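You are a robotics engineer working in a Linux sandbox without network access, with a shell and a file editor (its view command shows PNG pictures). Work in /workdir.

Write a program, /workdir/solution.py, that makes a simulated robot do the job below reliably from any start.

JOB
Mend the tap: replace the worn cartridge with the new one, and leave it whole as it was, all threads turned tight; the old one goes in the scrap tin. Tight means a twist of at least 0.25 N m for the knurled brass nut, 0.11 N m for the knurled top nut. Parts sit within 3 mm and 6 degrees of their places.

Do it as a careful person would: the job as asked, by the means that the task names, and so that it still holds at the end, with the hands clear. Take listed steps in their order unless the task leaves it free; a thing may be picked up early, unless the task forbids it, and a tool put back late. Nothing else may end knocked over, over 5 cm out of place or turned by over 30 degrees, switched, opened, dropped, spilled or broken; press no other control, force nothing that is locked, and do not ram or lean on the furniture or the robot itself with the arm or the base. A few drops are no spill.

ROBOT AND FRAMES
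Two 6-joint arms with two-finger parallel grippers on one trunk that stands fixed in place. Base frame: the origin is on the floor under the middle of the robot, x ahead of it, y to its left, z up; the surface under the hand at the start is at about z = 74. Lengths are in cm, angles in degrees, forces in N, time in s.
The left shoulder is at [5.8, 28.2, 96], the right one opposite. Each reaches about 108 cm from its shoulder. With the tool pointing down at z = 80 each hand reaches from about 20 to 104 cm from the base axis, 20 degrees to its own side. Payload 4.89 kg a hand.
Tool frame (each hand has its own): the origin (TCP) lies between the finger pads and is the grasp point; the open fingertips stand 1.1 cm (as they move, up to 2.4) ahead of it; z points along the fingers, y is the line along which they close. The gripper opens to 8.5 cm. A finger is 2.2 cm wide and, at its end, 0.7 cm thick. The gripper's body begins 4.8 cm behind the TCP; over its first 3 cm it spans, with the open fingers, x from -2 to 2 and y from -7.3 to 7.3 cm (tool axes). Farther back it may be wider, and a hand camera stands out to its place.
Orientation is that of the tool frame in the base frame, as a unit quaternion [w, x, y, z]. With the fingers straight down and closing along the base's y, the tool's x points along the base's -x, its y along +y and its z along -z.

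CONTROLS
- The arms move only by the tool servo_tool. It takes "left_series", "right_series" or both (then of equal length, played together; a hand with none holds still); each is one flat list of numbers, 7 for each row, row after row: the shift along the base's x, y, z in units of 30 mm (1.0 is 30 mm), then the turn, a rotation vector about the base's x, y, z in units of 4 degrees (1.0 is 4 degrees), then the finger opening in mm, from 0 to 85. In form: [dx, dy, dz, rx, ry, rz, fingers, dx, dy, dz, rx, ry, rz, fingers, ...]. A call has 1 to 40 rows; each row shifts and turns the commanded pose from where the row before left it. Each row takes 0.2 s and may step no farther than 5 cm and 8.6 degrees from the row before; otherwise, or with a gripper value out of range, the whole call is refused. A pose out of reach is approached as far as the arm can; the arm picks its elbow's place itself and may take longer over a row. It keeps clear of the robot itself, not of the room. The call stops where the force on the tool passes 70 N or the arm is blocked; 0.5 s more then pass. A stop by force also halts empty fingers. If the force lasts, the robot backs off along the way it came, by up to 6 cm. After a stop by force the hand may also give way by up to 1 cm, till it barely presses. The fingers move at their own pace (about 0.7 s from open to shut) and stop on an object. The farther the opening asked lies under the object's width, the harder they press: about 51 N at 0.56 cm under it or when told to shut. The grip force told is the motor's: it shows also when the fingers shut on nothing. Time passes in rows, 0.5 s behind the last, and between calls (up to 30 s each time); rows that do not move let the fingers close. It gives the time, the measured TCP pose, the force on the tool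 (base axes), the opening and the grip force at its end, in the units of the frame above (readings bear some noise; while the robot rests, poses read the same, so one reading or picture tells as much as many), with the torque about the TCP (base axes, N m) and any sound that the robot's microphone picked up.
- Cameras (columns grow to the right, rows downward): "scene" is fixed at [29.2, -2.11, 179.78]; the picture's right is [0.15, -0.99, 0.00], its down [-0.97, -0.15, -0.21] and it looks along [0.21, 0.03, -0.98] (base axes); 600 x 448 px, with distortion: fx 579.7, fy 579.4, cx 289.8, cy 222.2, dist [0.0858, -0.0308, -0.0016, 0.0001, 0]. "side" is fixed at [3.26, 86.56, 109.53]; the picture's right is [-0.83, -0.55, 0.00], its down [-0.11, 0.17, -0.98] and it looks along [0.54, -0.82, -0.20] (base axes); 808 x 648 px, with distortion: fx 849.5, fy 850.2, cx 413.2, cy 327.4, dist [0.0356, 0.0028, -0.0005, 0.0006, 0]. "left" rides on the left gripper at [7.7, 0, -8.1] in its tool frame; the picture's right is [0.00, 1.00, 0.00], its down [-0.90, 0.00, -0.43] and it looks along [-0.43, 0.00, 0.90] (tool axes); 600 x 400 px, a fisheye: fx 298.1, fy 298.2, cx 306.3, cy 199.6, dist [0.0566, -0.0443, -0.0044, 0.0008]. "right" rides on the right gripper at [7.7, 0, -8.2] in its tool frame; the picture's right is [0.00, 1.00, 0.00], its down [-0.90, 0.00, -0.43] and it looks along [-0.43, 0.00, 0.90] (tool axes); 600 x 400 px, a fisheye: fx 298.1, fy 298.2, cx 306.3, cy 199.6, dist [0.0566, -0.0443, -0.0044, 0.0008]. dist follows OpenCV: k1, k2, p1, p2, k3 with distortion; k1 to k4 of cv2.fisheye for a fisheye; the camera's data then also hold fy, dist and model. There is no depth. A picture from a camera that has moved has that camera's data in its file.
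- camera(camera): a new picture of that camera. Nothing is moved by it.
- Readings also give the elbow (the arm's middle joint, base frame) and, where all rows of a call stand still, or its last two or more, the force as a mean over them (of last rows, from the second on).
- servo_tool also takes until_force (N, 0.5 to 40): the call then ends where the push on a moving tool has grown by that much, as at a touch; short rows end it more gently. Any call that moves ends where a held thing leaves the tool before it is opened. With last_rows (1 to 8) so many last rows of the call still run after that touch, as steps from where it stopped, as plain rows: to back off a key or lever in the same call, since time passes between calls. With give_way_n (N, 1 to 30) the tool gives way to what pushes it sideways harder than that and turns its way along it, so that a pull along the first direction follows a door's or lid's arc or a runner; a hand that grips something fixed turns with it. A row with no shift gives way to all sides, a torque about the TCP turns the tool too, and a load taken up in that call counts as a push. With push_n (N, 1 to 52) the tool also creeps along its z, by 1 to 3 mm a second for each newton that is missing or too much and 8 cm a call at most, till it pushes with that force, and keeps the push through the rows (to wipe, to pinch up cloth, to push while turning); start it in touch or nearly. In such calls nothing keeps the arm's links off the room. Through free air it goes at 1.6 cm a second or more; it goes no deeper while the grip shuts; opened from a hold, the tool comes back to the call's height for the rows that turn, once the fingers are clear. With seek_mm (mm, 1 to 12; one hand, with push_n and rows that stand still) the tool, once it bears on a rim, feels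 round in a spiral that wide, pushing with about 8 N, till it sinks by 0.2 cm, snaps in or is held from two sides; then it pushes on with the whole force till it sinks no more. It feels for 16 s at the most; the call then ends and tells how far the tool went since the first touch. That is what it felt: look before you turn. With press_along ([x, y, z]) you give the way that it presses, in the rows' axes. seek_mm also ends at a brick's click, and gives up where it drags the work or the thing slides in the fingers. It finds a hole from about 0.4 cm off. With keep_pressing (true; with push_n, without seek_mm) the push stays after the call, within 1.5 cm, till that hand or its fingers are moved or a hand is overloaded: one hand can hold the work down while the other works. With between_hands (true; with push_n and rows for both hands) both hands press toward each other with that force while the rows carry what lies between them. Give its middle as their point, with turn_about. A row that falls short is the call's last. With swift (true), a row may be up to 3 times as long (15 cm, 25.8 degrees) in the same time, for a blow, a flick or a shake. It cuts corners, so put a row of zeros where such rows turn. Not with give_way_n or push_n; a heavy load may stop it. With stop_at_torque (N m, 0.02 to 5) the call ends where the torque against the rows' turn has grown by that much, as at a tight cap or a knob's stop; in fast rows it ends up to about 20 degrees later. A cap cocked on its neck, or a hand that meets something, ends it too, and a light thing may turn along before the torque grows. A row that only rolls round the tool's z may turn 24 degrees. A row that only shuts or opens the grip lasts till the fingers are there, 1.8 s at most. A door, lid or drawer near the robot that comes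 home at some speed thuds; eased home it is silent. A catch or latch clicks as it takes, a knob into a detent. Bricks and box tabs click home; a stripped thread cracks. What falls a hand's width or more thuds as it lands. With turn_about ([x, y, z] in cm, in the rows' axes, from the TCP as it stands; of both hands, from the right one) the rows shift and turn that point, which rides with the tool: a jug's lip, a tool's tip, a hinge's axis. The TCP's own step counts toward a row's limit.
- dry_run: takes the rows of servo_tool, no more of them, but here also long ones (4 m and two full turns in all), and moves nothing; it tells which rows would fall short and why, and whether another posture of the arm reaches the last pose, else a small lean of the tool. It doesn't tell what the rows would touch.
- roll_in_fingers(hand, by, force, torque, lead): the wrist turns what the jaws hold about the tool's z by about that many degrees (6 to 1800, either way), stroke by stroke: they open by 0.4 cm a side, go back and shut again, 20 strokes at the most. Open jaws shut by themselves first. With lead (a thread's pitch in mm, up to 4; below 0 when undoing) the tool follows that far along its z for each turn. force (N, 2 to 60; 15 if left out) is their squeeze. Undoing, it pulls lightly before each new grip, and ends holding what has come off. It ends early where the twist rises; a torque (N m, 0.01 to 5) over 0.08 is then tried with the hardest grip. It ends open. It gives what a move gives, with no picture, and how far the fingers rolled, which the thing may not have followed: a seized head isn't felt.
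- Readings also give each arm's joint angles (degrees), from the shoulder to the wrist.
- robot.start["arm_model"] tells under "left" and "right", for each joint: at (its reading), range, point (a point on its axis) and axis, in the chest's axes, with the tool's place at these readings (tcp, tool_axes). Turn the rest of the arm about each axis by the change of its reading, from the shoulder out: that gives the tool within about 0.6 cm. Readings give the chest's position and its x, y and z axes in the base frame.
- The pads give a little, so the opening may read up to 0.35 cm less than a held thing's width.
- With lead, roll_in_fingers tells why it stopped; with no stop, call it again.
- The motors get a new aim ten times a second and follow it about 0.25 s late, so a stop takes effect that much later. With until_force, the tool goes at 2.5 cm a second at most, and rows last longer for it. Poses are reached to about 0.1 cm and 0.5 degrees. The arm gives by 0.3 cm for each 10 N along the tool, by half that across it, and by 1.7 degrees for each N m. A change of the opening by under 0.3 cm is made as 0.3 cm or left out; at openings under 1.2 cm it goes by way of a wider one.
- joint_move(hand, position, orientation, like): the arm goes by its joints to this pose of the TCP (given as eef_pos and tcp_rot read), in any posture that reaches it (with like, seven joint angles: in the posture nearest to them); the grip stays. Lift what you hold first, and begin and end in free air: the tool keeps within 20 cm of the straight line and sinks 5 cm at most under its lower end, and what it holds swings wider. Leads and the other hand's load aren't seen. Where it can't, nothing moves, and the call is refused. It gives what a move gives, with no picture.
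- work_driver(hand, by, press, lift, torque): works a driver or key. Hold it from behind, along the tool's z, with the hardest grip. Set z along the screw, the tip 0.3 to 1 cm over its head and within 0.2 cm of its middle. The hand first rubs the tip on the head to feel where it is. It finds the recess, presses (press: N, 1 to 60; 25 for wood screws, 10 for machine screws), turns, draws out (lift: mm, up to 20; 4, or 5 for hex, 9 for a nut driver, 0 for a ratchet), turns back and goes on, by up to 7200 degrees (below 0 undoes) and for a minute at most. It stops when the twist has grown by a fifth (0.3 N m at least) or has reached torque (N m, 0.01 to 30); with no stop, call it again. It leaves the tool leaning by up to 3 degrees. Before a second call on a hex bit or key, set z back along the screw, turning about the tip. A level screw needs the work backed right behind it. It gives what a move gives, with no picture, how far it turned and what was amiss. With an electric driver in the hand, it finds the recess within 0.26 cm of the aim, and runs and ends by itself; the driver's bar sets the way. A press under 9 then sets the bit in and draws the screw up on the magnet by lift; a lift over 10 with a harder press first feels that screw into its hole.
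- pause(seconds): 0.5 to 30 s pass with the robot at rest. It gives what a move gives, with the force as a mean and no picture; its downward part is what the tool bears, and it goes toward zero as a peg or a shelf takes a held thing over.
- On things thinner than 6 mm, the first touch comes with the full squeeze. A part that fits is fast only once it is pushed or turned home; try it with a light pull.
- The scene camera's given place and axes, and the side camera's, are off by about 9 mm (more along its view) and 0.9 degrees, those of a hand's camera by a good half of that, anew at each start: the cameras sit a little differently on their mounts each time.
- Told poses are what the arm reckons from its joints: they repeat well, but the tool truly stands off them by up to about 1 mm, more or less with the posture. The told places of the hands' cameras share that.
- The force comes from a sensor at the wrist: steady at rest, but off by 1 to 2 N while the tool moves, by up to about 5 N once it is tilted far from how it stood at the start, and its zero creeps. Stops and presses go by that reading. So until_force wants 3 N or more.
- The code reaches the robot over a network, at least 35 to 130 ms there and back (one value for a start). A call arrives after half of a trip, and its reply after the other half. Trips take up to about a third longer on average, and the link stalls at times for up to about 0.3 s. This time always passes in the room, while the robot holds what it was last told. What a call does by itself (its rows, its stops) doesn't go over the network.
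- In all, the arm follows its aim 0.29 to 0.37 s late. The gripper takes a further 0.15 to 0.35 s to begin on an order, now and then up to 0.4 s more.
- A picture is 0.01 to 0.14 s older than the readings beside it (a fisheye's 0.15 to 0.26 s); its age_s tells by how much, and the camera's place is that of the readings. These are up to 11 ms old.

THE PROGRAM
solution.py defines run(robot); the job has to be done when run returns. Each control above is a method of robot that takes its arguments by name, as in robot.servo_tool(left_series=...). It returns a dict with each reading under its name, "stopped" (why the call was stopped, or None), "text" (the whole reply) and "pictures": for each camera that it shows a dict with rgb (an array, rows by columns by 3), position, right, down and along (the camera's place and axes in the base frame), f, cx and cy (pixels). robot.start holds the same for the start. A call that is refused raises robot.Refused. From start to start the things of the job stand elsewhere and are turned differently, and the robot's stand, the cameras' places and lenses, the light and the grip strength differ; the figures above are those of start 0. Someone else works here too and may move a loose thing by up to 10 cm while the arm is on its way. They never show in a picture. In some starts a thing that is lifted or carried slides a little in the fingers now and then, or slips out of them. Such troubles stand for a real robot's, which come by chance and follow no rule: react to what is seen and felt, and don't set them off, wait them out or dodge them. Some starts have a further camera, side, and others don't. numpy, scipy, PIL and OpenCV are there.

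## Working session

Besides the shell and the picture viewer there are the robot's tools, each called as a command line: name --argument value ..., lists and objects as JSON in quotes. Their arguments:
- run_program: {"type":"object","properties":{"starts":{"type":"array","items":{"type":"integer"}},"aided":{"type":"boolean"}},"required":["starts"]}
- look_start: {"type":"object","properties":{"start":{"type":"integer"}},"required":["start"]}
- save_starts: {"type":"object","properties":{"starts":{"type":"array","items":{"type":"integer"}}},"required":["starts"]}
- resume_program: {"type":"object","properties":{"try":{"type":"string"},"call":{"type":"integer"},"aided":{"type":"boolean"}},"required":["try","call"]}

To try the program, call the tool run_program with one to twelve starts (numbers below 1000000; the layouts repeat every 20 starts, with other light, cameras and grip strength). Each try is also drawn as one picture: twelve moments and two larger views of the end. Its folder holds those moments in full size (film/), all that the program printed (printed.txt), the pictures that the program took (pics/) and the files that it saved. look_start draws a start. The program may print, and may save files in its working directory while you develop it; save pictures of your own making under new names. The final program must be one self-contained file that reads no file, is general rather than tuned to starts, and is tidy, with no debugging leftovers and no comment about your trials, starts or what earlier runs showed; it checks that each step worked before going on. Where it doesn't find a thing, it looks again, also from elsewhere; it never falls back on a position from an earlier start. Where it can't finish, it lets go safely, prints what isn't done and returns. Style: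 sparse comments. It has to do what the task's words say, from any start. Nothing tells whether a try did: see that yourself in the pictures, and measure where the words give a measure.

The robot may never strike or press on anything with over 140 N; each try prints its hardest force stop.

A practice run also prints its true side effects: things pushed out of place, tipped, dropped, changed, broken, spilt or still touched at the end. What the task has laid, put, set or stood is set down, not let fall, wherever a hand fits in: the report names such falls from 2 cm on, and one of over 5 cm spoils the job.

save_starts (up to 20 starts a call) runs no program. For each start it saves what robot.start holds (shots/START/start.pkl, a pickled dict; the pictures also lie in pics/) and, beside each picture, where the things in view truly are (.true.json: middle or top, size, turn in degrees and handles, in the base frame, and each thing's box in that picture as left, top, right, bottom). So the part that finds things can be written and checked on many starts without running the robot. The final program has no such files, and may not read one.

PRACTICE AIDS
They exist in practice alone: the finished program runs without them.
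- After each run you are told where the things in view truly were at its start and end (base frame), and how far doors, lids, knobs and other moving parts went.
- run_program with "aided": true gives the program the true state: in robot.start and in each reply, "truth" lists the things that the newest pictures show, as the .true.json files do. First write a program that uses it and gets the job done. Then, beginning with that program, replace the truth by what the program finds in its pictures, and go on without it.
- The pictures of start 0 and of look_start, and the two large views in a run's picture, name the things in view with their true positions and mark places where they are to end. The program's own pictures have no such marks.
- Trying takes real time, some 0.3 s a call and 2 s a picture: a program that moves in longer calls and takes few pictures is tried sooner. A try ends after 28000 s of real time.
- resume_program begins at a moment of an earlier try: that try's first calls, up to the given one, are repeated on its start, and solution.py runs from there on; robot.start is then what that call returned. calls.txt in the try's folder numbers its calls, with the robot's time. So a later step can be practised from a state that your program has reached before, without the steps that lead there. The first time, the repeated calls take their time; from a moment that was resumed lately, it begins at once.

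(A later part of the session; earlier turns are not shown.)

run_program --starts '[200,201,202,203,204,205,206,207,208,209]' --aided false

```text
start 200: the program ran to its end; ended at 952 s after 528 calls; force stops 0; side effects: none; picture: runs/027_start200/film.png
truly, at the start (base frame, cm): new cartridge middle [46.3, 0.2, 78.6], turned 37.0 degrees; chrome handle middle [54.8, 3.0, 86.0], turned -90.0 degrees; chrome dome middle [58.0, 3.0, 83.3], turned -90.0 degrees; knurled top nut middle [58.0, 3.0, 87.7], turned -90.0 degrees; scrap tin top [52.0, -14.5, 74.4], turned -90.0 degrees; wall lamp plug middle [74.8, 36.2, 112.2], turned -90.0 degrees; leaflet middle [63.9, 31.2, 88.3], turned -100.0 degrees; wall lamp cord middle [74.5, 29.5, 134.3]; scrap tin middle [52.0, -14.5, 75.4], turned -90.0 degrees; teal mailer left inner wall middle [55.6, -28.2, 74.1], turned to 0.0 degrees (shut 90.0, open 0.0); teal mailer left wall top middle [55.6, -31.4, 74.1], turned to 0.0 degrees (shut 90.0, open 0.0); teal mailer left outer wall middle [55.6, -34.7, 74.1], turned to -0.0 degrees (shut 90.0, open 0.0); teal mailer left front ear middle [47.1, -35.5, 74.1], turned to -0.0 degrees (shut 90.0, open 0.0); teal mailer left back ear middle [64.1, -35.5, 74.1], turned to 0.0 degrees (shut 90.0, open 0.0)
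truly, at the end (base frame, cm): new cartridge middle [57.9, 3.0, 83.1], turned -91.0 degrees; chrome handle middle [54.8, 3.0, 86.0], turned -91.0 degrees; chrome dome middle [58.0, 3.0, 83.3], turned -89.0 degrees; knurled top nut middle [58.0, 3.0, 87.7], turned -110.0 degrees; worn cartridge middle [51.8, -14.5, 79.0], turned -75.0 degrees; scrap tin top [52.0, -14.5, 74.4], turned -90.0 degrees; scrap tin middle [52.0, -14.5, 75.4], turned -90.0 degrees; teal mailer left inner wall middle [55.6, -28.2, 74.1], turned to 0.0 degrees (shut 90.0, open 0.0); teal mailer left wall top middle [55.6, -31.4, 74.1], turned to 0.0 degrees (shut 90.0, open 0.0); teal mailer left outer wall middle [55.6, -34.7, 74.1], turned to -0.0 degrees (shut 90.0, open 0.0); teal mailer left front ear middle [47.1, -35.5, 74.1], turned to -0.0 degrees (shut 90.0, open 0.0); wall lamp plug middle [74.8, 36.2, 112.2], turned -90.0 degrees; teal mailer left back ear middle [64.1, -35.5, 74.1], turned to 0.0 degrees (shut 90.0, open 0.0)
truly, parts that move: teal mailer left inner wall turns from 90 (shut) to 0 (open) degrees: 0 at the start, 0 to 0 on the way, 0 at the end; teal mailer left wall top turns from 90 (shut) to 0 (open) degrees: 0 at the start, 0 to 0 on the way, 0 at the end; teal mailer left outer wall turns from 90 (shut) to 0 (open) degrees: -0 at the start, -0 to -0 on the way, -0 at the end; teal mailer left front ear turns from 90 (shut) to 0 (open) degrees: -0 at the start, -0 to -0 on the way, -0 at the end; teal mailer left back ear turns from 90 (shut) to 0 (open) degrees: 0 at the start, 0 to 0 on the way, 0 at the end; teal mailer left lid wing turns from 90 (shut) to 0 (open) degrees: 0 at the start, 0 to 0 on the way, 0 at the end; teal mailer lid turns from 90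 (shut) to 0 (open) degrees: -0 at the start, -0 to -0 on the way, -0 at the end; teal mailer back wall turns from 90 (shut) to 0 (open) degrees: -0 at the start, -0 to -0 on the way, -0 at the end
The tap is mended.

start 201: the program ran to its end; ended at 935 s after 530 calls; force stops 0; side effects: none; picture: runs/027_start201/film.png
truly, at the start (base frame, cm): new cartridge middle [93.8, -7.2, 78.6], turned 68.0 degrees; chrome handle middle [79.7, -7.0, 86.0], turned -90.0 degrees; chrome dome middle [83.0, -7.0, 83.3], turned -90.0 degrees; knurled top nut middle [83.0, -7.0, 87.7], turned -90.0 degrees; scrap tin top [77.0, -24.5, 74.4], turned -90.0 degrees; teal mailer left front ear middle [72.1, -45.5, 74.1], turned to -0.0 degrees (shut 90.0, open 0.0); scrap tin middle [77.0, -24.5, 75.4], turned -90.0 degrees; teal mailer left inner wall middle [80.6, -38.2, 74.1], turned to 0.0 degrees (shut 90.0, open 0.0); teal mailer left wall top middle [80.6, -41.4, 74.1], turned to 0.0 degrees (shut 90.0, open 0.0); teal mailer left outer wall middle [80.6, -44.7, 74.1], turned to -0.0 degrees (shut 90.0, open 0.0); teal mailer front wall middle [72.0, -57.0, 74.1], turned to 0.0 degrees (shut 90.0, open 0.0); teal mailer left back ear middle [89.1, -45.5, 74.1], turned to 0.0 degrees (shut 90.0, open 0.0); teal mailer middle [80.6, -57.0, 74.1], turned -90.0 degrees; leaflet middle [88.9, 22.7, 88.3], turned -94.0 degrees; teal mailer back wall middle [89.2, -57.0, 74.1], turned to -0.0 degrees (shut 90.0, open 0.0)
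truly, at the end (base frame, cm): new cartridge middle [82.8, -7.0, 83.1], turned -91.0 degrees; chrome handle middle [79.8, -7.0, 86.0], turned -91.0 degrees; chrome dome middle [83.0, -7.0, 83.3], turned -91.0 degrees; knurled top nut middle [83.0, -7.0, 87.7], turned -8.0 degrees; worn cartridge middle [76.8, -24.6, 79.0], turned -75.0 degrees; scrap tin top [77.0, -24.5, 74.4], turned -90.0 degrees; scrap tin middle [77.0, -24.5, 75.4], turned -90.0 degrees; teal mailer left inner wall middle [80.6, -38.2, 74.1], turned to 0.0 degrees (shut 90.0, open 0.0); teal mailer left wall top middle [80.6, -41.4, 74.1], turned to 0.0 degrees (shut 90.0, open 0.0); teal mailer left outer wall middle [80.6, -44.7, 74.1], turned to -0.0 degrees (shut 90.0, open 0.0); teal mailer left front ear middle [72.1, -45.5, 74.1], turned to -0.0 degrees (shut 90.0, open 0.0); teal mailer left back ear middle [89.1, -45.5, 74.1], turned to 0.0 degrees (shut 90.0, open 0.0)
truly, parts that move: teal mailer left front ear turns from 90 (shut) to 0 (open) degrees: -0 at the start, -0 to -0 on the way, -0 at the end; teal mailer left inner wall turns from 90 (shut) to 0 (open) degrees: 0 at the start, 0 to 0 on the way, 0 at the end; teal mailer left wall top turns from 90 (shut) to 0 (open) degrees: 0 at the start, 0 to 0 on the way, 0 at the end; teal mailer left outer wall turns from 90 (shut) to 0 (open) degrees: -0 at the start, -0 to -0 on the way, -0 at the end; teal mailer front wall turns from 90 (shut) to 0 (open) degrees: 0 at the start, 0 to 0 on the way, 0 at the end; teal mailer left back ear turns from 90 (shut) to 0 (open) degrees: 0 at the start, 0 to 0 on the way, 0 at the end; teal mailer back wall turns from 90 (shut) to 0 (open) degrees: -0 at the start, -0 to -0 on the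 way, -0 at the end; teal mailer left lid wing turns from 90 (shut) to 0 (open) degrees: 0 at the start, 0 to 0 on the way, 0 at the end
The tap is mended.

start 202: the program ran to its end; ended at 929 s after 528 calls; force stops 0; side effects: none; picture: runs/027_start202/film.png
truly, at the start (base frame, cm): new cartridge middle [93.5, 3.4, 78.6], turned 89.0 degrees; chrome handle middle [79.8, 8.0, 86.0], turned -90.0 degrees; chrome dome middle [83.0, 8.0, 83.3], turned -90.0 degrees; knurled top nut middle [83.0, 8.0, 87.7], turned -90.0 degrees; scrap tin top [77.0, -9.5, 74.4], turned -90.0 degrees; teal mailer left front ear middle [72.1, -30.5, 74.1], turned to -0.0 degrees (shut 90.0, open 0.0); teal mailer front wall middle [72.0, -42.0, 74.1], turned to 0.0 degrees (shut 90.0, open 0.0); teal mailer left outer wall middle [80.6, -29.7, 74.1], turned to -0.0 degrees (shut 90.0, open 0.0); teal mailer left wall top middle [80.6, -26.4, 74.1], turned to 0.0 degrees (shut 90.0, open 0.0); teal mailer left inner wall middle [80.6, -23.2, 74.1], turned to 0.0 degrees (shut 90.0, open 0.0); teal mailer middle [80.6, -42.0, 74.1], turned -90.0 degrees; scrap tin middle [77.0, -9.5, 75.4], turned -90.0 degrees; teal mailer left back ear middle [89.1, -30.5, 74.1], turned to 0.0 degrees (shut 90.0, open 0.0); teal mailer right front ear middle [72.1, -53.5, 74.1], turned to -0.0 degrees (shut 90.0, open 0.0); teal mailer back wall middle [89.2, -42.0, 74.1], turned to -0.0 degrees (shut 90.0, open 0.0); teal mailer right outer wall middle [80.6, -54.3, 74.1], turned to -0.0 degrees (shut 90.0, open 0.0)
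truly, at the end (base frame, cm): new cartridge middle [82.9, 8.0, 83.1], turned -90.0 degrees; chrome handle middle [79.8, 8.0, 86.0], turned -90.0 degrees; chrome dome middle [83.0, 8.0, 83.3], turned -91.0 degrees; knurled top nut middle [83.0, 8.0, 87.7], turned -102.0 degrees; worn cartridge middle [75.9, -9.6, 79.0], turned -75.0 degrees; scrap tin top [77.0, -9.5, 74.4], turned -90.0 degrees; scrap tin middle [77.0, -9.5, 75.4], turned -90.0 degrees; teal mailer left inner wall middle [80.6, -23.2, 74.1], turned to 0.0 degrees (shut 90.0, open 0.0); teal mailer left wall top middle [80.6, -26.4, 74.1], turned to 0.0 degrees (shut 90.0, open 0.0); teal mailer left front ear middle [72.1, -30.5, 74.1], turned to -0.0 degrees (shut 90.0, open 0.0); teal mailer left outer wall middle [80.6, -29.7, 74.1], turned to -0.0 degrees (shut 90.0, open 0.0); teal mailer left back ear middle [89.1, -30.5, 74.1], turned to 0.0 degrees (shut 90.0, open 0.0)
truly, parts that move: teal mailer left front ear turns from 90 (shut) to 0 (open) degrees: -0 at the start, -0 to -0 on the way, -0 at the end; teal mailer front wall turns from 90 (shut) to 0 (open) degrees: 0 at the start, 0 to 0 on the way, 0 at the end; teal mailer left outer wall turns from 90 (shut) to 0 (open) degrees: -0 at the start, -0 to -0 on the way, -0 at the end; teal mailer left wall top turns from 90 (shut) to 0 (open) degrees: 0 at the start, 0 to 0 on the way, 0 at the end; teal mailer left inner wall turns from 90 (shut) to 0 (open) degrees: 0 at the start, 0 to 0 on the way, 0 at the end; teal mailer left back ear turns from 90 (shut) to 0 (open) degrees: 0 at the start, 0 to 0 on the way, 0 at the end; teal mailer right front ear turns from 90 (shut) to 0 (open) degrees: -0 at the start, -0 to -0 on the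 way, -0 at the end; teal mailer back wall turns from 90 (shut) to 0 (open) degrees: -0 at the start, -0 to -0 on the way, -0 at the end
The tap is mended.

start 203: the program ran to its end; ended at 845 s after 508 calls; force stops 1, the hardest at 70 N; side effects: none; picture: runs/027_start203/film.png
truly, at the start (base frame, cm): new cartridge middle [72.2, 15.6, 78.6], turned 98.0 degrees; chrome handle middle [79.8, 8.0, 86.0], turned -90.0 degrees; chrome dome middle [83.0, 8.0, 83.3], turned -90.0 degrees; knurled top nut middle [83.0, 8.0, 87.7], turned -90.0 degrees; scrap tin top [77.0, -9.5, 74.4], turned -90.0 degrees; leaflet middle [91.7, 38.4, 88.3], turned -92.0 degrees; wall lamp plug middle [99.8, 41.2, 112.2], turned -90.0 degrees; teal mailer left front ear middle [72.1, -30.5, 74.1], turned to -0.0 degrees (shut 90.0, open 0.0); scrap tin middle [77.0, -9.5, 75.4], turned -90.0 degrees; teal mailer left inner wall middle [80.6, -23.2, 74.1], turned to 0.0 degrees (shut 90.0, open 0.0); teal mailer left wall top middle [80.6, -26.4, 74.1], turned to 0.0 degrees (shut 90.0, open 0.0); teal mailer left outer wall middle [80.6, -29.7, 74.1], turned to -0.0 degrees (shut 90.0, open 0.0); teal mailer front wall middle [72.0, -42.0, 74.1], turned to 0.0 degrees (shut 90.0, open 0.0)
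truly, at the end (base frame, cm): new cartridge middle [82.8, 7.9, 83.1], turned -90.0 degrees; chrome handle middle [79.8, 7.9, 86.0], turned -90.0 degrees; chrome dome middle [83.0, 8.0, 83.3], turned -91.0 degrees; knurled top nut middle [83.0, 8.0, 87.7], turned 23.0 degrees; worn cartridge middle [75.9, -9.6, 79.0], turned -76.0 degrees; scrap tin top [77.0, -9.5, 74.4], turned -90.0 degrees; scrap tin middle [77.0, -9.5, 75.4], turned -90.0 degrees; teal mailer left inner wall middle [80.6, -23.2, 74.1], turned to 0.0 degrees (shut 90.0, open 0.0); teal mailer left wall top middle [80.6, -26.4, 74.1], turned to 0.0 degrees (shut 90.0, open 0.0); teal mailer left outer wall middle [80.6, -29.7, 74.1], turned to -0.0 degrees (shut 90.0, open 0.0); teal mailer left front ear middle [72.1, -30.5, 74.1], turned to -0.0 degrees (shut 90.0, open 0.0)
truly, parts that move: teal mailer left front ear turns from 90 (shut) to 0 (open) degrees: -0 at the start, -0 to -0 on the way, -0 at the end; teal mailer left inner wall turns from 90 (shut) to 0 (open) degrees: 0 at the start, 0 to 0 on the way, 0 at the end; teal mailer left wall top turns from 90 (shut) to 0 (open) degrees: 0 at the start, 0 to 0 on the way, 0 at the end; teal mailer left outer wall turns from 90 (shut) to 0 (open) degrees: -0 at the start, -0 to -0 on the way, -0 at the end; teal mailer front wall turns from 90 (shut) to 0 (open) degrees: 0 at the start, 0 to 0 on the way, 0 at the end; teal mailer left back ear turns from 90 (shut) to 0 (open) degrees: 0 at the start, 0 to 0 on the way, 0 at the end; teal mailer left lid wing turns from 90 (shut) to 0 (open) degrees: 0 at the start, 0 to 0 on the way, 0 at the end
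The tap is mended.

start 204: the program ran to its end; ended at 882 s after 500 calls; force stops 0; side effects: none; picture: runs/027_start204/film.png
truly, at the start (base frame, cm): new cartridge middle [48.4, 8.3, 78.6], turned -164.0 degrees; chrome handle middle [54.7, -7.0, 86.0], turned -90.0 degrees; chrome dome middle [58.0, -7.0, 83.3], turned -90.0 degrees; knurled top nut middle [58.0, -7.0, 87.7], turned -90.0 degrees; scrap tin top [46.9, -9.4, 74.4], turned 97.0 degrees; wall lamp plug middle [74.8, 26.2, 112.2], turned -90.0 degrees; leaflet middle [63.7, 23.7, 88.3], turned -102.0 degrees; teal mailer left inner wall middle [55.6, -38.2, 74.1], turned to 0.0 degrees (shut 90.0, open 0.0); wall lamp cord middle [74.5, 19.5, 134.3]; teal mailer left wall top middle [55.6, -41.4, 74.1], turned to 0.0 degrees (shut 90.0, open 0.0); teal mailer left outer wall middle [55.6, -44.7, 74.1], turned to -0.0 degrees (shut 90.0, open 0.0); teal mailer left back ear middle [64.1, -45.5, 74.1], turned to 0.0 degrees (shut 90.0, open 0.0); teal mailer left front ear middle [47.1, -45.5, 74.1], turned to -0.0 degrees (shut 90.0, open 0.0); teal mailer left lid wing middle [72.7, -46.6, 74.1], turned to 0.0 degrees (shut 90.0, open 0.0); teal mailer middle [55.6, -57.0, 74.1], turned -90.0 degrees; teal mailer back wall middle [64.2, -57.0, 74.1], turned to -0.0 degrees (shut 90.0, open 0.0)
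truly, at the end (base frame, cm): new cartridge middle [57.9, -7.0, 83.1], turned -90.0 degrees; chrome handle middle [54.8, -7.0, 86.0], turned -90.0 degrees; chrome dome middle [58.0, -7.0, 83.3], turned -89.0 degrees; knurled top nut middle [58.0, -7.0, 87.7], turned 8.0 degrees; worn cartridge middle [46.2, -11.5, 79.0], turned -45.0 degrees; scrap tin top [46.9, -9.4, 74.4], turned 97.0 degrees; scrap tin middle [46.9, -9.4, 75.4], turned 97.0 degrees; teal mailer left inner wall middle [55.6, -38.2, 74.1], turned to 0.0 degrees (shut 90.0, open 0.0); teal mailer left wall top middle [55.6, -41.4, 74.1], turned to 0.0 degrees (shut 90.0, open 0.0); teal mailer left outer wall middle [55.6, -44.7, 74.1], turned to -0.0 degrees (shut 90.0, open 0.0); teal mailer left front ear middle [47.1, -45.5, 74.1], turned to -0.0 degrees (shut 90.0, open 0.0); teal mailer left back ear middle [64.1, -45.5, 74.1], turned to 0.0 degrees (shut 90.0, open 0.0)
truly, parts that move: teal mailer left inner wall turns from 90 (shut) to 0 (open) degrees: 0 at the start, 0 to 0 on the way, 0 at the end; teal mailer left wall top turns from 90 (shut) to 0 (open) degrees: 0 at the start, 0 to 0 on the way, 0 at the end; teal mailer left outer wall turns from 90 (shut) to 0 (open) degrees: -0 at the start, -0 to -0 on the way, -0 at the end; teal mailer left back ear turns from 90 (shut) to 0 (open) degrees: 0 at the start, 0 to 0 on the way, 0 at the end; teal mailer left front ear turns from 90 (shut) to 0 (open) degrees: -0 at the start, -0 to -0 on the way, -0 at the end; teal mailer left lid wing turns from 90 (shut) to 0 (open) degrees: 0 at the start, 0 to 0 on the way, 0 at the end; teal mailer back wall turns from 90 (shut) to 0 (open) degrees: -0 at the start, -0 to -0 on the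 way, -0 at the end; teal mailer lid turns from 90 (shut) to 0 (open) degrees: -0 at the start, -0 to -0 on the way, -0 at the end
The tap is mended.

start 205: the program ran to its end; ended at 892 s after 527 calls; force stops 0; side effects: none; picture: runs/027_start205/film.png
truly, at the start (base frame, cm): new cartridge middle [92.8, -0.7, 78.6], turned 143.0 degrees; chrome handle middle [79.7, 8.0, 86.0], turned -90.0 degrees; chrome dome middle [83.0, 8.0, 83.3], turned -90.0 degrees; knurled top nut middle [83.0, 8.0, 87.7], turned -90.0 degrees; scrap tin top [77.0, -9.5, 74.4], turned -90.0 degrees; leaflet middle [86.8, 39.4, 88.3], turned -82.0 degrees; wall lamp plug middle [99.7, 41.2, 112.2], turned -90.0 degrees
truly, at the end (base frame, cm): new cartridge middle [82.9, 8.0, 83.1], turned -90.0 degrees; chrome handle middle [79.9, 8.0, 86.0], turned -90.0 degrees; chrome dome middle [83.0, 8.0, 83.3], turned -90.0 degrees; knurled top nut middle [83.0, 8.0, 87.7], turned -66.0 degrees; worn cartridge middle [75.9, -9.5, 79.0], turned -75.0 degrees; scrap tin top [77.0, -9.5, 74.4], turned -90.0 degrees; scrap tin middle [77.0, -9.5, 75.4], turned -90.0 degrees; teal mailer left inner wall middle [80.6, -23.2, 74.1], turned to 0.0 degrees (shut 90.0, open 0.0); teal mailer left wall top middle [80.6, -26.4, 74.1], turned to 0.0 degrees (shut 90.0, open 0.0); teal mailer left outer wall middle [80.6, -29.7, 74.1], turned to -0.0 degrees (shut 90.0, open 0.0); teal mailer left front ear middle [72.1, -30.5, 74.1], turned to -0.0 degrees (shut 90.0, open 0.0)
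truly, parts that move: teal mailer left inner wall turns from 90 (shut) to 0 (open) degrees: 0 at the start, 0 to 0 on the way, 0 at the end; teal mailer left wall top turns from 90 (shut) to 0 (open) degrees: 0 at the start, 0 to 0 on the way, 0 at the end; teal mailer left outer wall turns from 90 (shut) to 0 (open) degrees: -0 at the start, -0 to -0 on the way, -0 at the end; teal mailer left front ear turns from 90 (shut) to 0 (open) degrees: -0 at the start, -0 to -0 on the way, -0 at the end; teal mailer left back ear turns from 90 (shut) to 0 (open) degrees: 0 at the start, 0 to 0 on the way, 0 at the end; teal mailer left lid wing turns from 90 (shut) to 0 (open) degrees: 0 at the start, 0 to 0 on the way, 0 at the end; teal mailer front wall turns from 90 (shut) to 0 (open) degrees: 0 at the start, 0 to 0 on the way, 0 at the end; teal mailer back wall turns from 90 (shut) to 0 (open) degrees: -0 at the start, -0 to -0 on the way, -0 at the end
The tap is mended.

start 206: the program ran to its end; ended at 855 s after 496 calls; force stops 0; side effects: none; picture: runs/027_start206/film.png
truly, at the start (base frame, cm): new cartridge middle [72.0, 13.4, 78.6], turned -87.0 degrees; chrome handle middle [79.7, -2.0, 86.0], turned -90.0 degrees; chrome dome middle [83.0, -2.0, 83.3], turned -90.0 degrees; knurled top nut middle [83.0, -2.0, 87.7], turned -90.0 degrees; scrap tin top [77.0, -19.5, 74.4], turned -90.0 degrees; teal mailer left front ear middle [72.1, -40.5, 74.1], turned to -0.0 degrees (shut 90.0, open 0.0); scrap tin middle [77.0, -19.5, 75.4], turned -90.0 degrees; teal mailer left inner wall middle [80.6, -33.2, 74.1], turned to 0.0 degrees (shut 90.0, open 0.0); teal mailer left wall top middle [80.6, -36.4, 74.1], turned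 to 0.0 degrees (shut 90.0, open 0.0); teal mailer left outer wall middle [80.6, -39.7, 74.1], turned to -0.0 degrees (shut 90.0, open 0.0); teal mailer front wall middle [72.0, -52.0, 74.1], turned to 0.0 degrees (shut 90.0, open 0.0); teal mailer middle [80.6, -52.0, 74.1], turned -90.0 degrees; teal mailer left back ear middle [89.1, -40.5, 74.1], turned to 0.0 degrees (shut 90.0, open 0.0); leaflet middle [88.4, 28.8, 88.3], turned -86.0 degrees
truly, at the end (base frame, cm): new cartridge middle [82.9, -2.0, 83.1], turned -88.0 degrees; chrome handle middle [79.8, -1.8, 86.0], turned -94.0 degrees; chrome dome middle [83.0, -2.0, 83.3], turned -91.0 degrees; knurled top nut middle [83.0, -2.0, 87.7], turned 5.0 degrees; worn cartridge middle [76.9, -19.5, 79.0], turned -75.0 degrees; scrap tin top [77.0, -19.5, 74.4], turned -90.0 degrees; scrap tin middle [77.0, -19.5, 75.4], turned -90.0 degrees; teal mailer left inner wall middle [80.6, -33.2, 74.1], turned to 0.0 degrees (shut 90.0, open 0.0); teal mailer left wall top middle [80.6, -36.4, 74.1], turned to 0.0 degrees (shut 90.0, open 0.0); teal mailer left outer wall middle [80.6, -39.7, 74.1], turned to -0.0 degrees (shut 90.0, open 0.0); teal mailer left front ear middle [72.1, -40.5, 74.1], turned to -0.0 degrees (shut 90.0, open 0.0); teal mailer left back ear middle [89.1, -40.5, 74.1], turned to 0.0 degrees (shut 90.0, open 0.0)
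truly, parts that move: teal mailer left front ear turns from 90 (shut) to 0 (open) degrees: -0 at the start, -0 to -0 on the way, -0 at the end; teal mailer left inner wall turns from 90 (shut) to 0 (open) degrees: 0 at the start, 0 to 0 on the way, 0 at the end; teal mailer left wall top turns from 90 (shut) to 0 (open) degrees: 0 at the start, 0 to 0 on the way, 0 at the end; teal mailer left outer wall turns from 90 (shut) to 0 (open) degrees: -0 at the start, -0 to -0 on the way, -0 at the end; teal mailer front wall turns from 90 (shut) to 0 (open) degrees: 0 at the start, 0 to 0 on the way, 0 at the end; teal mailer left back ear turns from 90 (shut) to 0 (open) degrees: 0 at the start, 0 to 0 on the way, 0 at the end; teal mailer left lid wing turns from 90 (shut) to 0 (open) degrees: 0 at the start, 0 to 0 on the way, 0 at the end; teal mailer back wall turns from 90 (shut) to 0 (open) degrees: -0 at the start, -0 to -0 on the way, -0 at the end
The tap is mended.

start 207: the program ran to its end; ended at 980 s after 551 calls; force stops 0; side effects: none; picture: runs/027_start207/film.png
truly, at the start (base frame, cm): new cartridge middle [72.0, 22.5, 78.6], turned -96.0 degrees; chrome handle middle [79.8, 8.0, 86.0], turned -90.0 degrees; chrome dome middle [83.0, 8.0, 83.3], turned -90.0 degrees; knurled top nut middle [83.0, 8.0, 87.7], turned -90.0 degrees; scrap tin top [77.0, -9.5, 74.4], turned -90.0 degrees; scrap tin middle [77.0, -9.5, 75.4], turned -90.0 degrees; teal mailer left front ear middle [72.1, -30.5, 74.1], turned to -0.0 degrees (shut 90.0, open 0.0); teal mailer left inner wall middle [80.6, -23.2, 74.1], turned to 0.0 degrees (shut 90.0, open 0.0); teal mailer left wall top middle [80.6, -26.4, 74.1], turned to 0.0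 degrees (shut 90.0, open 0.0); teal mailer left outer wall middle [80.6, -29.7, 74.1], turned to -0.0 degrees (shut 90.0, open 0.0); teal mailer front wall middle [72.0, -42.0, 74.1], turned to 0.0 degrees (shut 90.0, open 0.0)
truly, at the end (base frame, cm): new cartridge middle [82.9, 8.0, 83.1], turned -91.0 degrees; chrome handle middle [79.8, 8.0, 86.0], turned -91.0 degrees; chrome dome middle [83.0, 8.0, 83.3], turned -96.0 degrees; knurled top nut middle [83.0, 8.0, 87.7], turned -55.0 degrees; worn cartridge middle [76.2, -9.6, 79.0], turned -75.0 degrees; scrap tin top [77.0, -9.5, 74.4], turned -90.0 degrees; scrap tin middle [77.0, -9.5, 75.4], turned -90.0 degrees; teal mailer left inner wall middle [80.6, -23.2, 74.1], turned to 0.0 degrees (shut 90.0, open 0.0); teal mailer left wall top middle [80.6, -26.4, 74.1], turned to 0.0 degrees (shut 90.0, open 0.0); teal mailer left front ear middle [72.1, -30.5, 74.1], turned to -0.0 degrees (shut 90.0, open 0.0); teal mailer left outer wall middle [80.6, -29.7, 74.1], turned to -0.0 degrees (shut 90.0, open 0.0)
truly, parts that move: teal mailer left front ear turns from 90 (shut) to 0 (open) degrees: -0 at the start, -0 to -0 on the way, -0 at the end; teal mailer left inner wall turns from 90 (shut) to 0 (open) degrees: 0 at the start, 0 to 0 on the way, 0 at the end; teal mailer left wall top turns from 90 (shut) to 0 (open) degrees: 0 at the start, 0 to 0 on the way, 0 at the end; teal mailer left outer wall turns from 90 (shut) to 0 (open) degrees: -0 at the start, -0 to -0 on the way, -0 at the end; teal mailer front wall turns from 90 (shut) to 0 (open) degrees: 0 at the start, 0 to 0 on the way, 0 at the end; teal mailer left back ear turns from 90 (shut) to 0 (open) degrees: 0 at the start, 0 to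 0 on the way, 0 at the end; teal mailer left lid wing turns from 90 (shut) to 0 (open) degrees: 0 at the start, 0 to 0 on the way, 0 at the end
trying again: it slipped out of the fingers
trying again: it slipped out of the fingers
trying again: the pressure ring is not in the fingers as it should be
The tap is mended.

start 208: the program ran to its end; ended at 902 s after 503 calls; force stops 0; side effects: none; picture: runs/027_start208/film.png
truly, at the start (base frame, cm): new cartridge middle [59.9, 14.5, 78.6], turned 65.0 degrees; chrome handle middle [64.8, 8.0, 86.0], turned -90.0 degrees; chrome dome middle [68.0, 8.0, 83.3], turned -90.0 degrees; knurled top nut middle [68.0, 8.0, 87.7], turned -90.0 degrees; scrap tin top [62.0, -9.5, 74.4], turned -90.0 degrees; wall lamp plug middle [84.8, 41.2, 112.2], turned -90.0 degrees; teal mailer left wall top middle [65.6, -26.4, 74.1], turned to 0.0 degrees (shut 90.0, open 0.0); teal mailer left back ear middle [74.1, -30.5, 74.1], turned to 0.0 degrees (shut 90.0, open 0.0); teal mailer left outer wall middle [65.6, -29.7, 74.1], turned to -0.0 degrees (shut 90.0, open 0.0); teal mailer left inner wall middle [65.6, -23.2, 74.1], turned to 0.0 degrees (shut 90.0, open 0.0); wall lamp cord middle [84.5, 34.5, 134.3]; teal mailer left lid wing middle [82.7, -31.7, 74.1], turned to 0.0 degrees (shut 90.0, open 0.0); teal mailer left front ear middle [57.1, -30.5, 74.1], turned to -0.0 degrees (shut 90.0, open 0.0); teal mailer back wall middle [74.2, -42.0, 74.1], turned to -0.0 degrees (shut 90.0, open 0.0); teal mailer middle [65.6, -42.0, 74.1], turned -90.0 degrees; leaflet middle [76.7, 39.8, 88.3], turned -92.0 degrees
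truly, at the end (base frame, cm): new cartridge middle [67.9, 8.0, 83.1], turned -89.0 degrees; chrome handle middle [64.8, 8.0, 86.0], turned -89.0 degrees; chrome dome middle [68.0, 8.0, 83.3], turned -90.0 degrees; knurled top nut middle [68.0, 8.0, 87.7], turned 8.0 degrees; worn cartridge middle [61.9, -9.6, 79.0], turned -75.0 degrees; scrap tin top [62.0, -9.5, 74.4], turned -90.0 degrees; scrap tin middle [62.0, -9.5, 75.4], turned -90.0 degrees; teal mailer left inner wall middle [65.6, -23.2, 74.1], turned to 0.0 degrees (shut 90.0, open 0.0); teal mailer left wall top middle [65.6, -26.4, 74.1], turned to 0.0 degrees (shut 90.0, open 0.0); teal mailer left outer wall middle [65.6, -29.7, 74.1], turned to -0.0 degrees (shut 90.0, open 0.0); teal mailer left front ear middle [57.1, -30.5, 74.1], turned to -0.0 degrees (shut 90.0, open 0.0); teal mailer left back ear middle [74.1, -30.5, 74.1], turned to 0.0 degrees (shut 90.0, open 0.0)
truly, parts that move: teal mailer left wall top turns from 90 (shut) to 0 (open) degrees: 0 at the start, 0 to 0 on the way, 0 at the end; teal mailer left back ear turns from 90 (shut) to 0 (open) degrees: 0 at the start, 0 to 0 on the way, 0 at the end; teal mailer left outer wall turns from 90 (shut) to 0 (open) degrees: -0 at the start, -0 to -0 on the way, -0 at the end; teal mailer left inner wall turns from 90 (shut) to 0 (open) degrees: 0 at the start, 0 to 0 on the way, 0 at the end; teal mailer left lid wing turns from 90 (shut) to 0 (open) degrees: 0 at the start, 0 to 0 on the way, 0 at the end; teal mailer left front ear turns from 90 (shut) to 0 (open) degrees: -0 at the start, -0 to -0 on the way, -0 at the end; teal mailer back wall turns from 90 (shut) to 0 (open) degrees: -0 at the start, -0 to -0 on the way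, -0 at the end; teal mailer lid turns from 90 (shut) to 0 (open) degrees: -0 at the start, -0 to -0 on the way, -0 at the end
The tap is mended.

start 209: the program ran to its end; ended at 869 s after 483 calls; force stops 0; side effects: none; picture: runs/027_start209/film.png
truly, at the start (base frame, cm): new cartridge middle [76.1, 15.1, 78.6], turned 72.0 degrees; chrome handle middle [79.8, 8.0, 86.0], turned -90.0 degrees; chrome dome middle [83.0, 8.0, 83.3], turned -90.0 degrees; knurled top nut middle [83.0, 8.0, 87.7], turned -90.0 degrees; scrap tin top [77.0, -9.5, 74.4], turned -90.0 degrees; leaflet middle [90.5, 39.0, 88.3], turned -92.0 degrees; wall lamp plug middle [99.8, 41.2, 112.2], turned -90.0 degrees; teal mailer left front ear middle [72.1, -30.5, 74.1], turned to -0.0 degrees (shut 90.0, open 0.0); scrap tin middle [77.0, -9.5, 75.4], turned -90.0 degrees; teal mailer left inner wall middle [80.6, -23.2, 74.1], turned to 0.0 degrees (shut 90.0, open 0.0); teal mailer left wall top middle [80.6, -26.4, 74.1], turned to 0.0 degrees (shut 90.0, open 0.0); teal mailer front wall middle [72.0, -42.0, 74.1], turned to 0.0 degrees (shut 90.0, open 0.0); teal mailer left outer wall middle [80.6, -29.7, 74.1], turned to -0.0 degrees (shut 90.0, open 0.0)
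truly, at the end (base frame, cm): new cartridge middle [82.9, 7.9, 83.1], turned -90.0 degrees; chrome handle middle [79.8, 8.0, 86.0], turned -90.0 degrees; chrome dome middle [83.0, 8.0, 83.3], turned -91.0 degrees; knurled top nut middle [83.0, 8.0, 87.7], turned -67.0 degrees; worn cartridge middle [75.9, -9.6, 79.0], turned -74.0 degrees; scrap tin top [77.0, -9.5, 74.4], turned -90.0 degrees; scrap tin middle [77.0, -9.5, 75.4], turned -90.0 degrees; teal mailer left inner wall middle [80.6, -23.2, 74.1], turned to 0.0 degrees (shut 90.0, open 0.0); teal mailer left wall top middle [80.6, -26.4, 74.1], turned to 0.0 degrees (shut 90.0, open 0.0); teal mailer left front ear middle [72.1, -30.5, 74.1], turned to -0.0 degrees (shut 90.0, open 0.0); teal mailer left outer wall middle [80.6, -29.7, 74.1], turned to -0.0 degrees (shut 90.0, open 0.0)
truly, parts that move: teal mailer left front ear turns from 90 (shut) to 0 (open) degrees: -0 at the start, -0 to -0 on the way, -0 at the end; teal mailer left inner wall turns from 90 (shut) to 0 (open) degrees: 0 at the start, 0 to 0 on the way, 0 at the end; teal mailer left wall top turns from 90 (shut) to 0 (open) degrees: 0 at the start, 0 to 0 on the way, 0 at the end; teal mailer front wall turns from 90 (shut) to 0 (open) degrees: 0 at the start, 0 to 0 on the way, 0 at the end; teal mailer left outer wall turns from 90 (shut) to 0 (open) degrees: -0 at the start, -0 to -0 on the way, -0 at the end; teal mailer left back ear turns from 90 (shut) to 0 (open) degrees: 0 at the start, 0 to 0 on the way, 0 at the end; teal mailer left lid wing turns from 90 (shut) to 0 (open) degrees: 0 at the start, 0 to 0 on the way, 0 at the end; teal mailer back wall turns from 90 (shut) to 0 (open) degrees: -0 at the start, -0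 to -0 on the way, -0 at the end
The tap is mended.
```

```bash
cd /workdir; ls runs/027_start203 | head; head -c 1500 runs/027_start203/calls.txt; echo; grep -n -i 'force\b.*70\|passed\|blocked' runs/027_start203/calls.txt | head
```

```text
calls.txt
film
film.png
pics
printed.txt
solution.py
1 1.7 s servo_tool
2 3.1 s servo_tool
3 4.8 s servo_tool
4 7.8 s servo_tool
5 7.8 s camera
6 7.9 s camera
7 8.0 s camera
8 11.1 s servo_tool
9 14.0 s servo_tool
10 14.0 s camera
11 16.2 s servo_tool
12 16.3 s camera
13 18.4 s servo_tool
14 18.4 s camera
15 21.6 s servo_tool
16 21.7 s camera
17 24.9 s servo_tool
18 25.0 s camera
19 30.0 s servo_tool
20 30.0 s camera
21 32.7 s servo_tool
22 32.7 s camera
23 34.4 s servo_tool
24 34.4 s camera
25 35.9 s servo_tool
26 36.0 s camera
27 37.8 s servo_tool
28 37.9 s camera
29 40.9 s servo_tool
30 41.0 s camera
31 42.5 s servo_tool
32 42.5 s camera
33 44.4 s servo_tool
34 44.4 s camera
35 48.4 s servo_tool
36 49.4 s servo_tool
37 50.4 s servo_tool
38 51.2 s servo_tool
39 53.8 s servo_tool
40 58.8 s servo_tool
41 58.8 s camera
42 61.1 s servo_tool
43 61.1 s camera
44 63.2 s servo_tool
45 63.2 s camera
46 67.3 s servo_tool
47 68.3 s servo_tool
48 69.4 s servo_tool
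49 71.2 s servo_tool
50 73.2 s servo_tool
51 75.1 s servo_tool
52 76.3 s servo_tool
53 78.5 s servo_tool
54 80.4 s servo_tool
55 82.2 s servo_tool
56 83.6 s servo_tool
57 85.8 s servo_tool
58 87.7 s servo_tool
59 89.6 s servo_tool
60 91.2 s servo_tool
61 93.5 s servo_tool
62 94.9 s servo_tool
63 96.7 s servo_tool
64 98.4 s servo_tool
65 100.6 s servo_tool
66 102.6 s servo_tool
67 104.5 s servo_tool
68 106.1 s servo_tool
69 108.3 s servo_tool
70 110.4 s servo_tool
71 112.2 s servo_tool
72 113.2 s servo_tool
73 114.1 s servo_tool
74 115.7 s servo_tool
75 118.0 s servo_tool
76 119
```

```bash
cd /workdir && cat p10.txt p11.txt | wc -l; cat p10.txt p11.txt | python3 -c "
import sys,re,collections
C=collections.defaultdict(collections.Counter)
for l in sys.stdin:
    m=re.match(r'(\S+) (.*) lean (\d+) \[(.*?)\] (-?\d+) (\[.*\]) (.*) \d+s',l)
    if not m: print('?',l); continue
    k=(m[2],m[3]); d='drag' in m[6]; ok=m[7]=='ok'
    C[k][('drag ' if d else '')+('ok' if ok else 'fail')]+=1
for k in sorted(C): print(k,dict(C[k]))
print(sum(C.values(),collections.Counter()))
"
```

```text
325
('brass nut', '0') {'ok': 11, 'fail': 2, 'drag ok': 4}
('brass nut', '180') {'drag ok': 2, 'fail': 1, 'ok': 12}
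('brass nut', '90') {'ok': 10, 'drag ok': 3, 'fail': 1, 'drag fail': 1}
('dome', '0') {'ok': 5, 'drag fail': 1}
('dome', '180') {'fail': 5, 'ok': 15, 'drag ok': 2}
('dome', '90') {'ok': 4, 'fail': 2, 'drag fail': 2, 'drag ok': 2}
('handle', '0') {'fail': 3, 'drag ok': 10, 'drag fail': 1, 'ok': 14}
('handle', '180') {'drag ok': 5, 'drag fail': 2, 'ok': 14, 'fail': 1}
('new cartridge', '90') {'ok': 21, 'drag ok': 12, 'drag fail': 6, 'fail': 4}
('pressure ring', '0') {'fail': 2, 'ok': 21, 'drag ok': 5}
('pressure ring', '90') {'ok': 9, 'drag ok': 6, 'fail': 4, 'drag fail': 1}
('top nut', '0') {'drag ok': 3, 'ok': 10, 'fail': 1}
('top nut', '180') {'ok': 15, 'fail': 4, 'drag ok': 1}
('top nut', '90') {'drag ok': 1, 'ok': 11, 'fail': 1}
('worn cartridge', '90') {'ok': 28, 'drag ok': 16, 'fail': 3, 'drag fail': 5}
Counter({'ok': 200, 'drag ok': 72, 'fail': 34, 'drag fail': 19})
```

```bash
cd /workdir && awk '{print $4,$5,$6,$7}' runs/027_start203/calls.txt | sort | uniq -c; ls runs/027_start203/pics | grep png | tr '\n' ' '; python3 - <<'E'
for s in (203,209):
    L=[l.split() for l in open(f'/workdir/runs/027_start{s}/calls.txt')]
    out=[];n=0;t0=0
    for l in L:
        if l[3]=='camera':
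            if n>1: out.append(f'{n}x..{l[0]}@{float(l[1]):.0f}')
            n=0
        else: n+=1
    print(s,' '.join(out), L[-1])
E
```

```text
     71 camera   
    437 servo_tool   
000_left.png 000_right.png 000_scene.png 000_side.png 006_right.png 007_left.png 008_scene.png 012_left.png 014_left.png 016_left.png 019_left.png 021_left.png 024_left.png 026_left.png 028_left.png 031_left.png 033_left.png 036_left.png 038_left.png 040_left.png 050_left.png 052_left.png 054_left.png 126_left.png 128_left.png 130_left.png 147_left.png 149_left.png 151_left.png 166_left.png 169_left.png 171_left.png 236_left.png 238_left.png 240_left.png 254_left.png 256_left.png 258_left.png 272_left.png 274_left.png 277_left.png 279_left.png 281_left.png 283_left.png 285_left.png 287_left.png 297_left.png 324_left.png 326_left.png 328_left.png 330_left.png 338_left.png 344_left.png 346_left.png 348_left.png 350_left.png 360_left.png 416_left.png 418_left.png 420_left.png 422_left.png 430_left.png 447_left.png 449_left.png 451_left.png 453_left.png 460_left.png 466_left.png 468_left.png 470_left.png 472_left.png 483_left.png 557_left.png 559_left.png 562_left.png 203 4x..5@8 2x..10@14 6x..41@59 56x..102@162 13x..120@194 12x..137@226 58x..200@330 11x..216@362 12x..233@394 8x..256@433 24x..281@472 6x..294@498 5x..300@509 8x..315@535 52x..368@625 7x..382@647 15x..398@674 5x..410@696 5x..416@706 9x..432@732 71x..504@841 ['508', '845.3', 's', 'camera']
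209 4x..5@8 2x..10@15 5x..40@61 52x..97@163 11x..113@194 13x..131@229 52x..188@335 13x..206@369 13x..224@404 8x..247@445 18x..266@478 7x..280@502 5x..286@514 8x..301@542 52x..354@642 6x..367@665 17x..385@698 6x..398@722 5x..404@732 7x..418@755 60x..479@864 ['483', '868.9', 's', 'camera']
```

View /workdir/runs/027_start203/film.png

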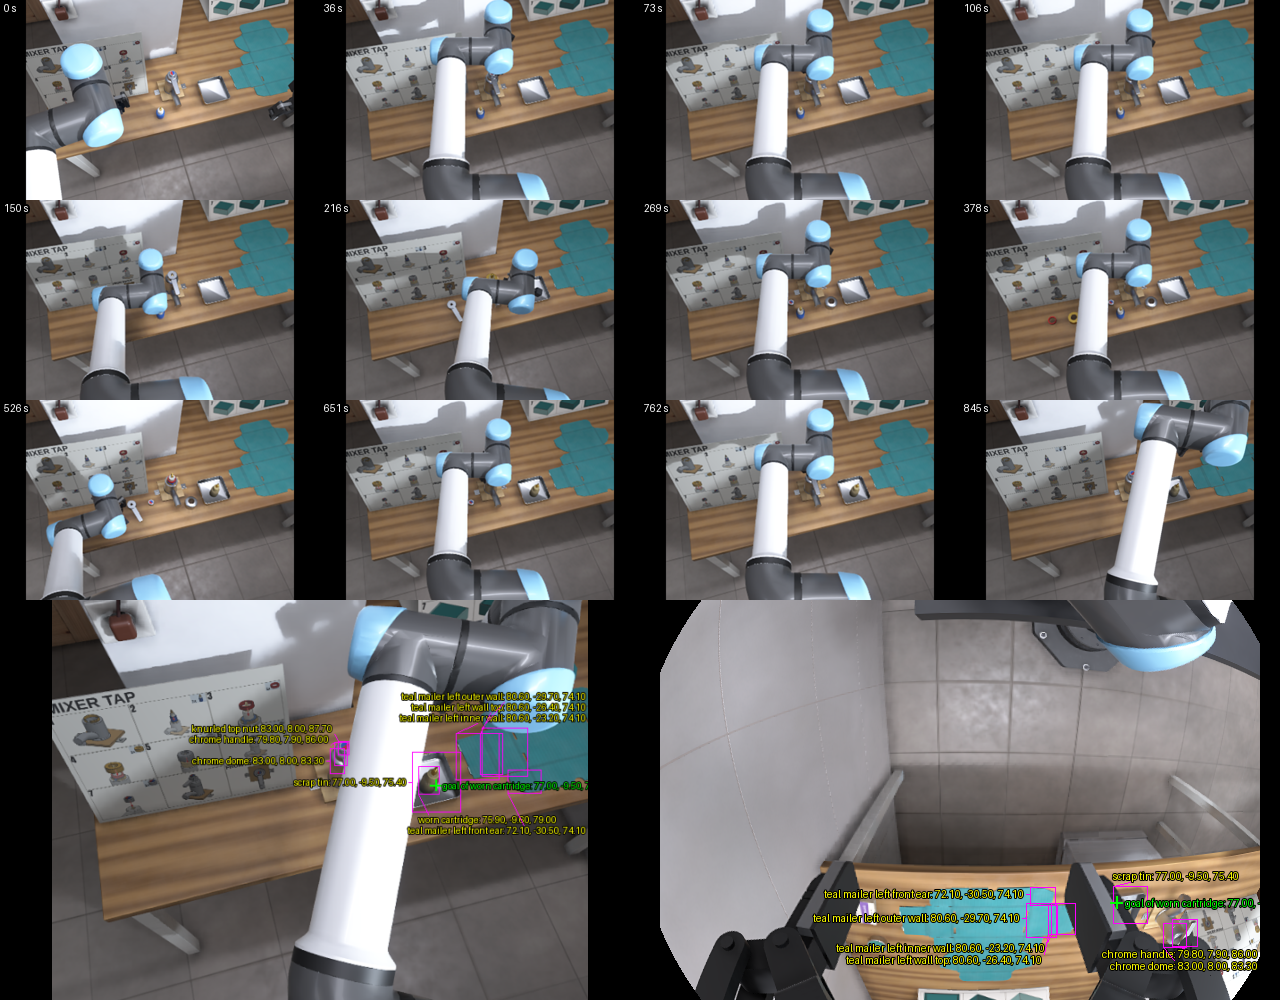

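```bash
cd /workdir && grep -h -E 'pushed|proud' runs/02[3-6]*/log.txt | sed -e 's/  */ /g' | awk '{$1="";print}' | grep -B1 -A3 -E 'proud.* (0\.0[7-9]|0\.[1-9])' | head -40; grep -H '!!' runs/02[3-6]*/log.txt | grep -v -E 'heard|left the tool' | sed -e 's/  */ /g' | cut -c1-220 | awk -F'!!' '{print substr($2,1,60)}' | sort | uniq -c
```

```text
 756.1] pushed dome 0.04 [-4.25 2.75 27.34]
 759.8] proud dome 0.12
 631.2] pushed new cartridge -0.01 [-2.15 -0.34 23.83]
 637.5] proud new cartridge 0.04
 839.7] pushed dome -0.02 [-4.2 -2.45 28.35]
--
 525.2] pushed new cartridge 0.01 [-3.51 -1.38 25.46]
 531.4] proud new cartridge 0.07
 802.0] pushed dome -0.02 [-4.8 -4.85 29.34]
 805.1] proud dome 0.02
 528.2] pushed new cartridge -0.00 [-1.8 -1.62 21.8 ]
 534.3] proud new cartridge 0.07
 745.8] pushed dome -0.05 [-5.79 -2.39 27.59]
 750.3] proud dome -0.00
 548.2] pushed new cartridge -0.05 [-5.52 2.3 25.76]
--
 449.1] pushed new cartridge -0.00 [-4.5 1.21 25.2 ]
 454.8] proud new cartridge 0.07
 658.8] pushed dome -0.03 [-6.65 1.78 28.57]
 666.5] proud dome -0.01
 485.9] pushed new cartridge -0.02 [-3.57 -2.52 25.33]
```

```bash
cd /workdir && for r in runs/02[3-6]*/log.txt; do echo $r $(grep -E 'pic .*(slide_handle|after_handle|after_top|after_new)' $r | grep -o -E '(_handle|_top|_new|new cartridge\([^)]*\)|handle\([^)]*\))' | tr '\n' ' ' | sed -e 's/new cartridge/c/g' -e 's/\.0//g') $(grep -c 'ease handle' $r); done | cut -c6-230 | sed -e 's/log.txt//' -e 's/, /,/g'
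```

```text
023_start0/ _handle handle(54.7,3,85.8,-90,4) 1
023_start13/ _handle handle(74.7,12.9,85.9,92,177) 1
024_start103/ _new _handle _top 1
024_start105/ _new _handle _top 1
024_start107/ _new _handle _top 1
024_start108/ _new _handle _top 1
024_start110/ _new _handle _top 1
024_start111/ _new _handle 1
024_start116/ _new _handle _top 1
024_start117/ 0
025_start111/ _new c(82.9,2.9,83.2,-90,1) _handle handle(79.7,3,85.8,-90,5) _top handle(79.8,3,86,-90,0) 1
025_start117/ _new c(72.9,3,83.2,-90,0) _handle handle(69.8,3,85.8,-90,4) _top handle(69.8,3,86,-90,0) 1
025_start120/ _new c(57.9,3,83.2,-88,1) _handle handle(54.8,2.9,85.8,-89,4) _top handle(54.8,2.9,86,-89,0) 1
025_start121/ _new c(82.9,-7,83.2,-88,2) _handle handle(79.7,-7.1,85.8,-88,4) _top handle(79.8,-7.1,86,-88,0) 1
025_start122/ _new c(82.9,7.9,83.2,-90,1) _handle handle(79.8,8,85.8,-90,4) _top handle(79.8,8,86,-90,0) 1
025_start124/ _new c(57.9,-7,83.1,-90,0) _handle handle(54.8,-7,85.8,-90,4) _top handle(54.9,-7,86,-90,0) 1
025_start126/ _new c(82.9,-2,83.2,-90,2) _handle handle(79.7,-1.9,85.8,-90,4) _top handle(79.8,-1.9,86,-90,0) 1
025_start129/ _new c(82.9,7.9,83.2,-90,1) _handle handle(79.8,8,85.8,-90,4) _top handle(79.8,8,86,-90,0) 1
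025_start132/ _new c(82.9,3,83.2,-89,0) _handle handle(79.8,2.9,85.8,-89,4) _top handle(79.8,2.9,86,-90,0) 1
025_start133/ _new c(77.9,13,83.2,-90,2) _handle handle(74.7,13,85.8,-90,4) _top handle(74.8,13,86,-91,0) 1
025_start134/ _new c(72.9,-2,83.2,-90,0) _handle handle(69.8,-2,85.8,-90,4) _top handle(69.8,-2,86,-90,0) 1
025_start135/ _new c(77.9,7.9,83.1,-91,0) _handle handle(74.8,8,85.8,-91,4) _top handle(74.8,8,86,-91,0) 1
026_start140/ _new c(57.9,3,83.2,-90,1) _handle handle(54.8,3,85.8,-90,4) _top c(57.9,3,83.1,-91,0) handle(54.8,3.1,86,-91,0) 1
026_start141/ 0
026_start143/ _new c(82.9,7.9,83.2,-90,0) _handle handle(79.8,8,85.8,-90,4) _top handle(79.8,8,86,-91,0) 1
026_start145/ 0
026_start146/ _new c(82.9,-2,83.2,-91,1) _handle handle(79.8,-2,85.8,-91,4) _top handle(79.8,-2,86,-91,0) 1
026_start148/ _new c(67.9,8,83.2,-90,0) _handle handle(64.8,8.2,85.9,-93,3) _top handle(64.8,8.2,86,-93,0) 1
026_start150/ _new c(72.9,13.1,83.2,-91,0) _handle handle(69.7,13.1,85.8,-91,5) _top handle(69.8,13.1,86,-91,0) 1
026_start152/ _new c(82.9,3,83.2,-90,1) _handle handle(79.8,3,85.8,-90,5) _top handle(79.8,3,86,-91,0) 1
026_start156/ _new c(77.9,3,83.1,-90,0) 0
026_start158/ _new c(82.9,-7,83.2,-90,0) _handle handle(79.8,-7,85.8,-90,4) _top handle(79.8,-6.9,86,-90,0) 1
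```

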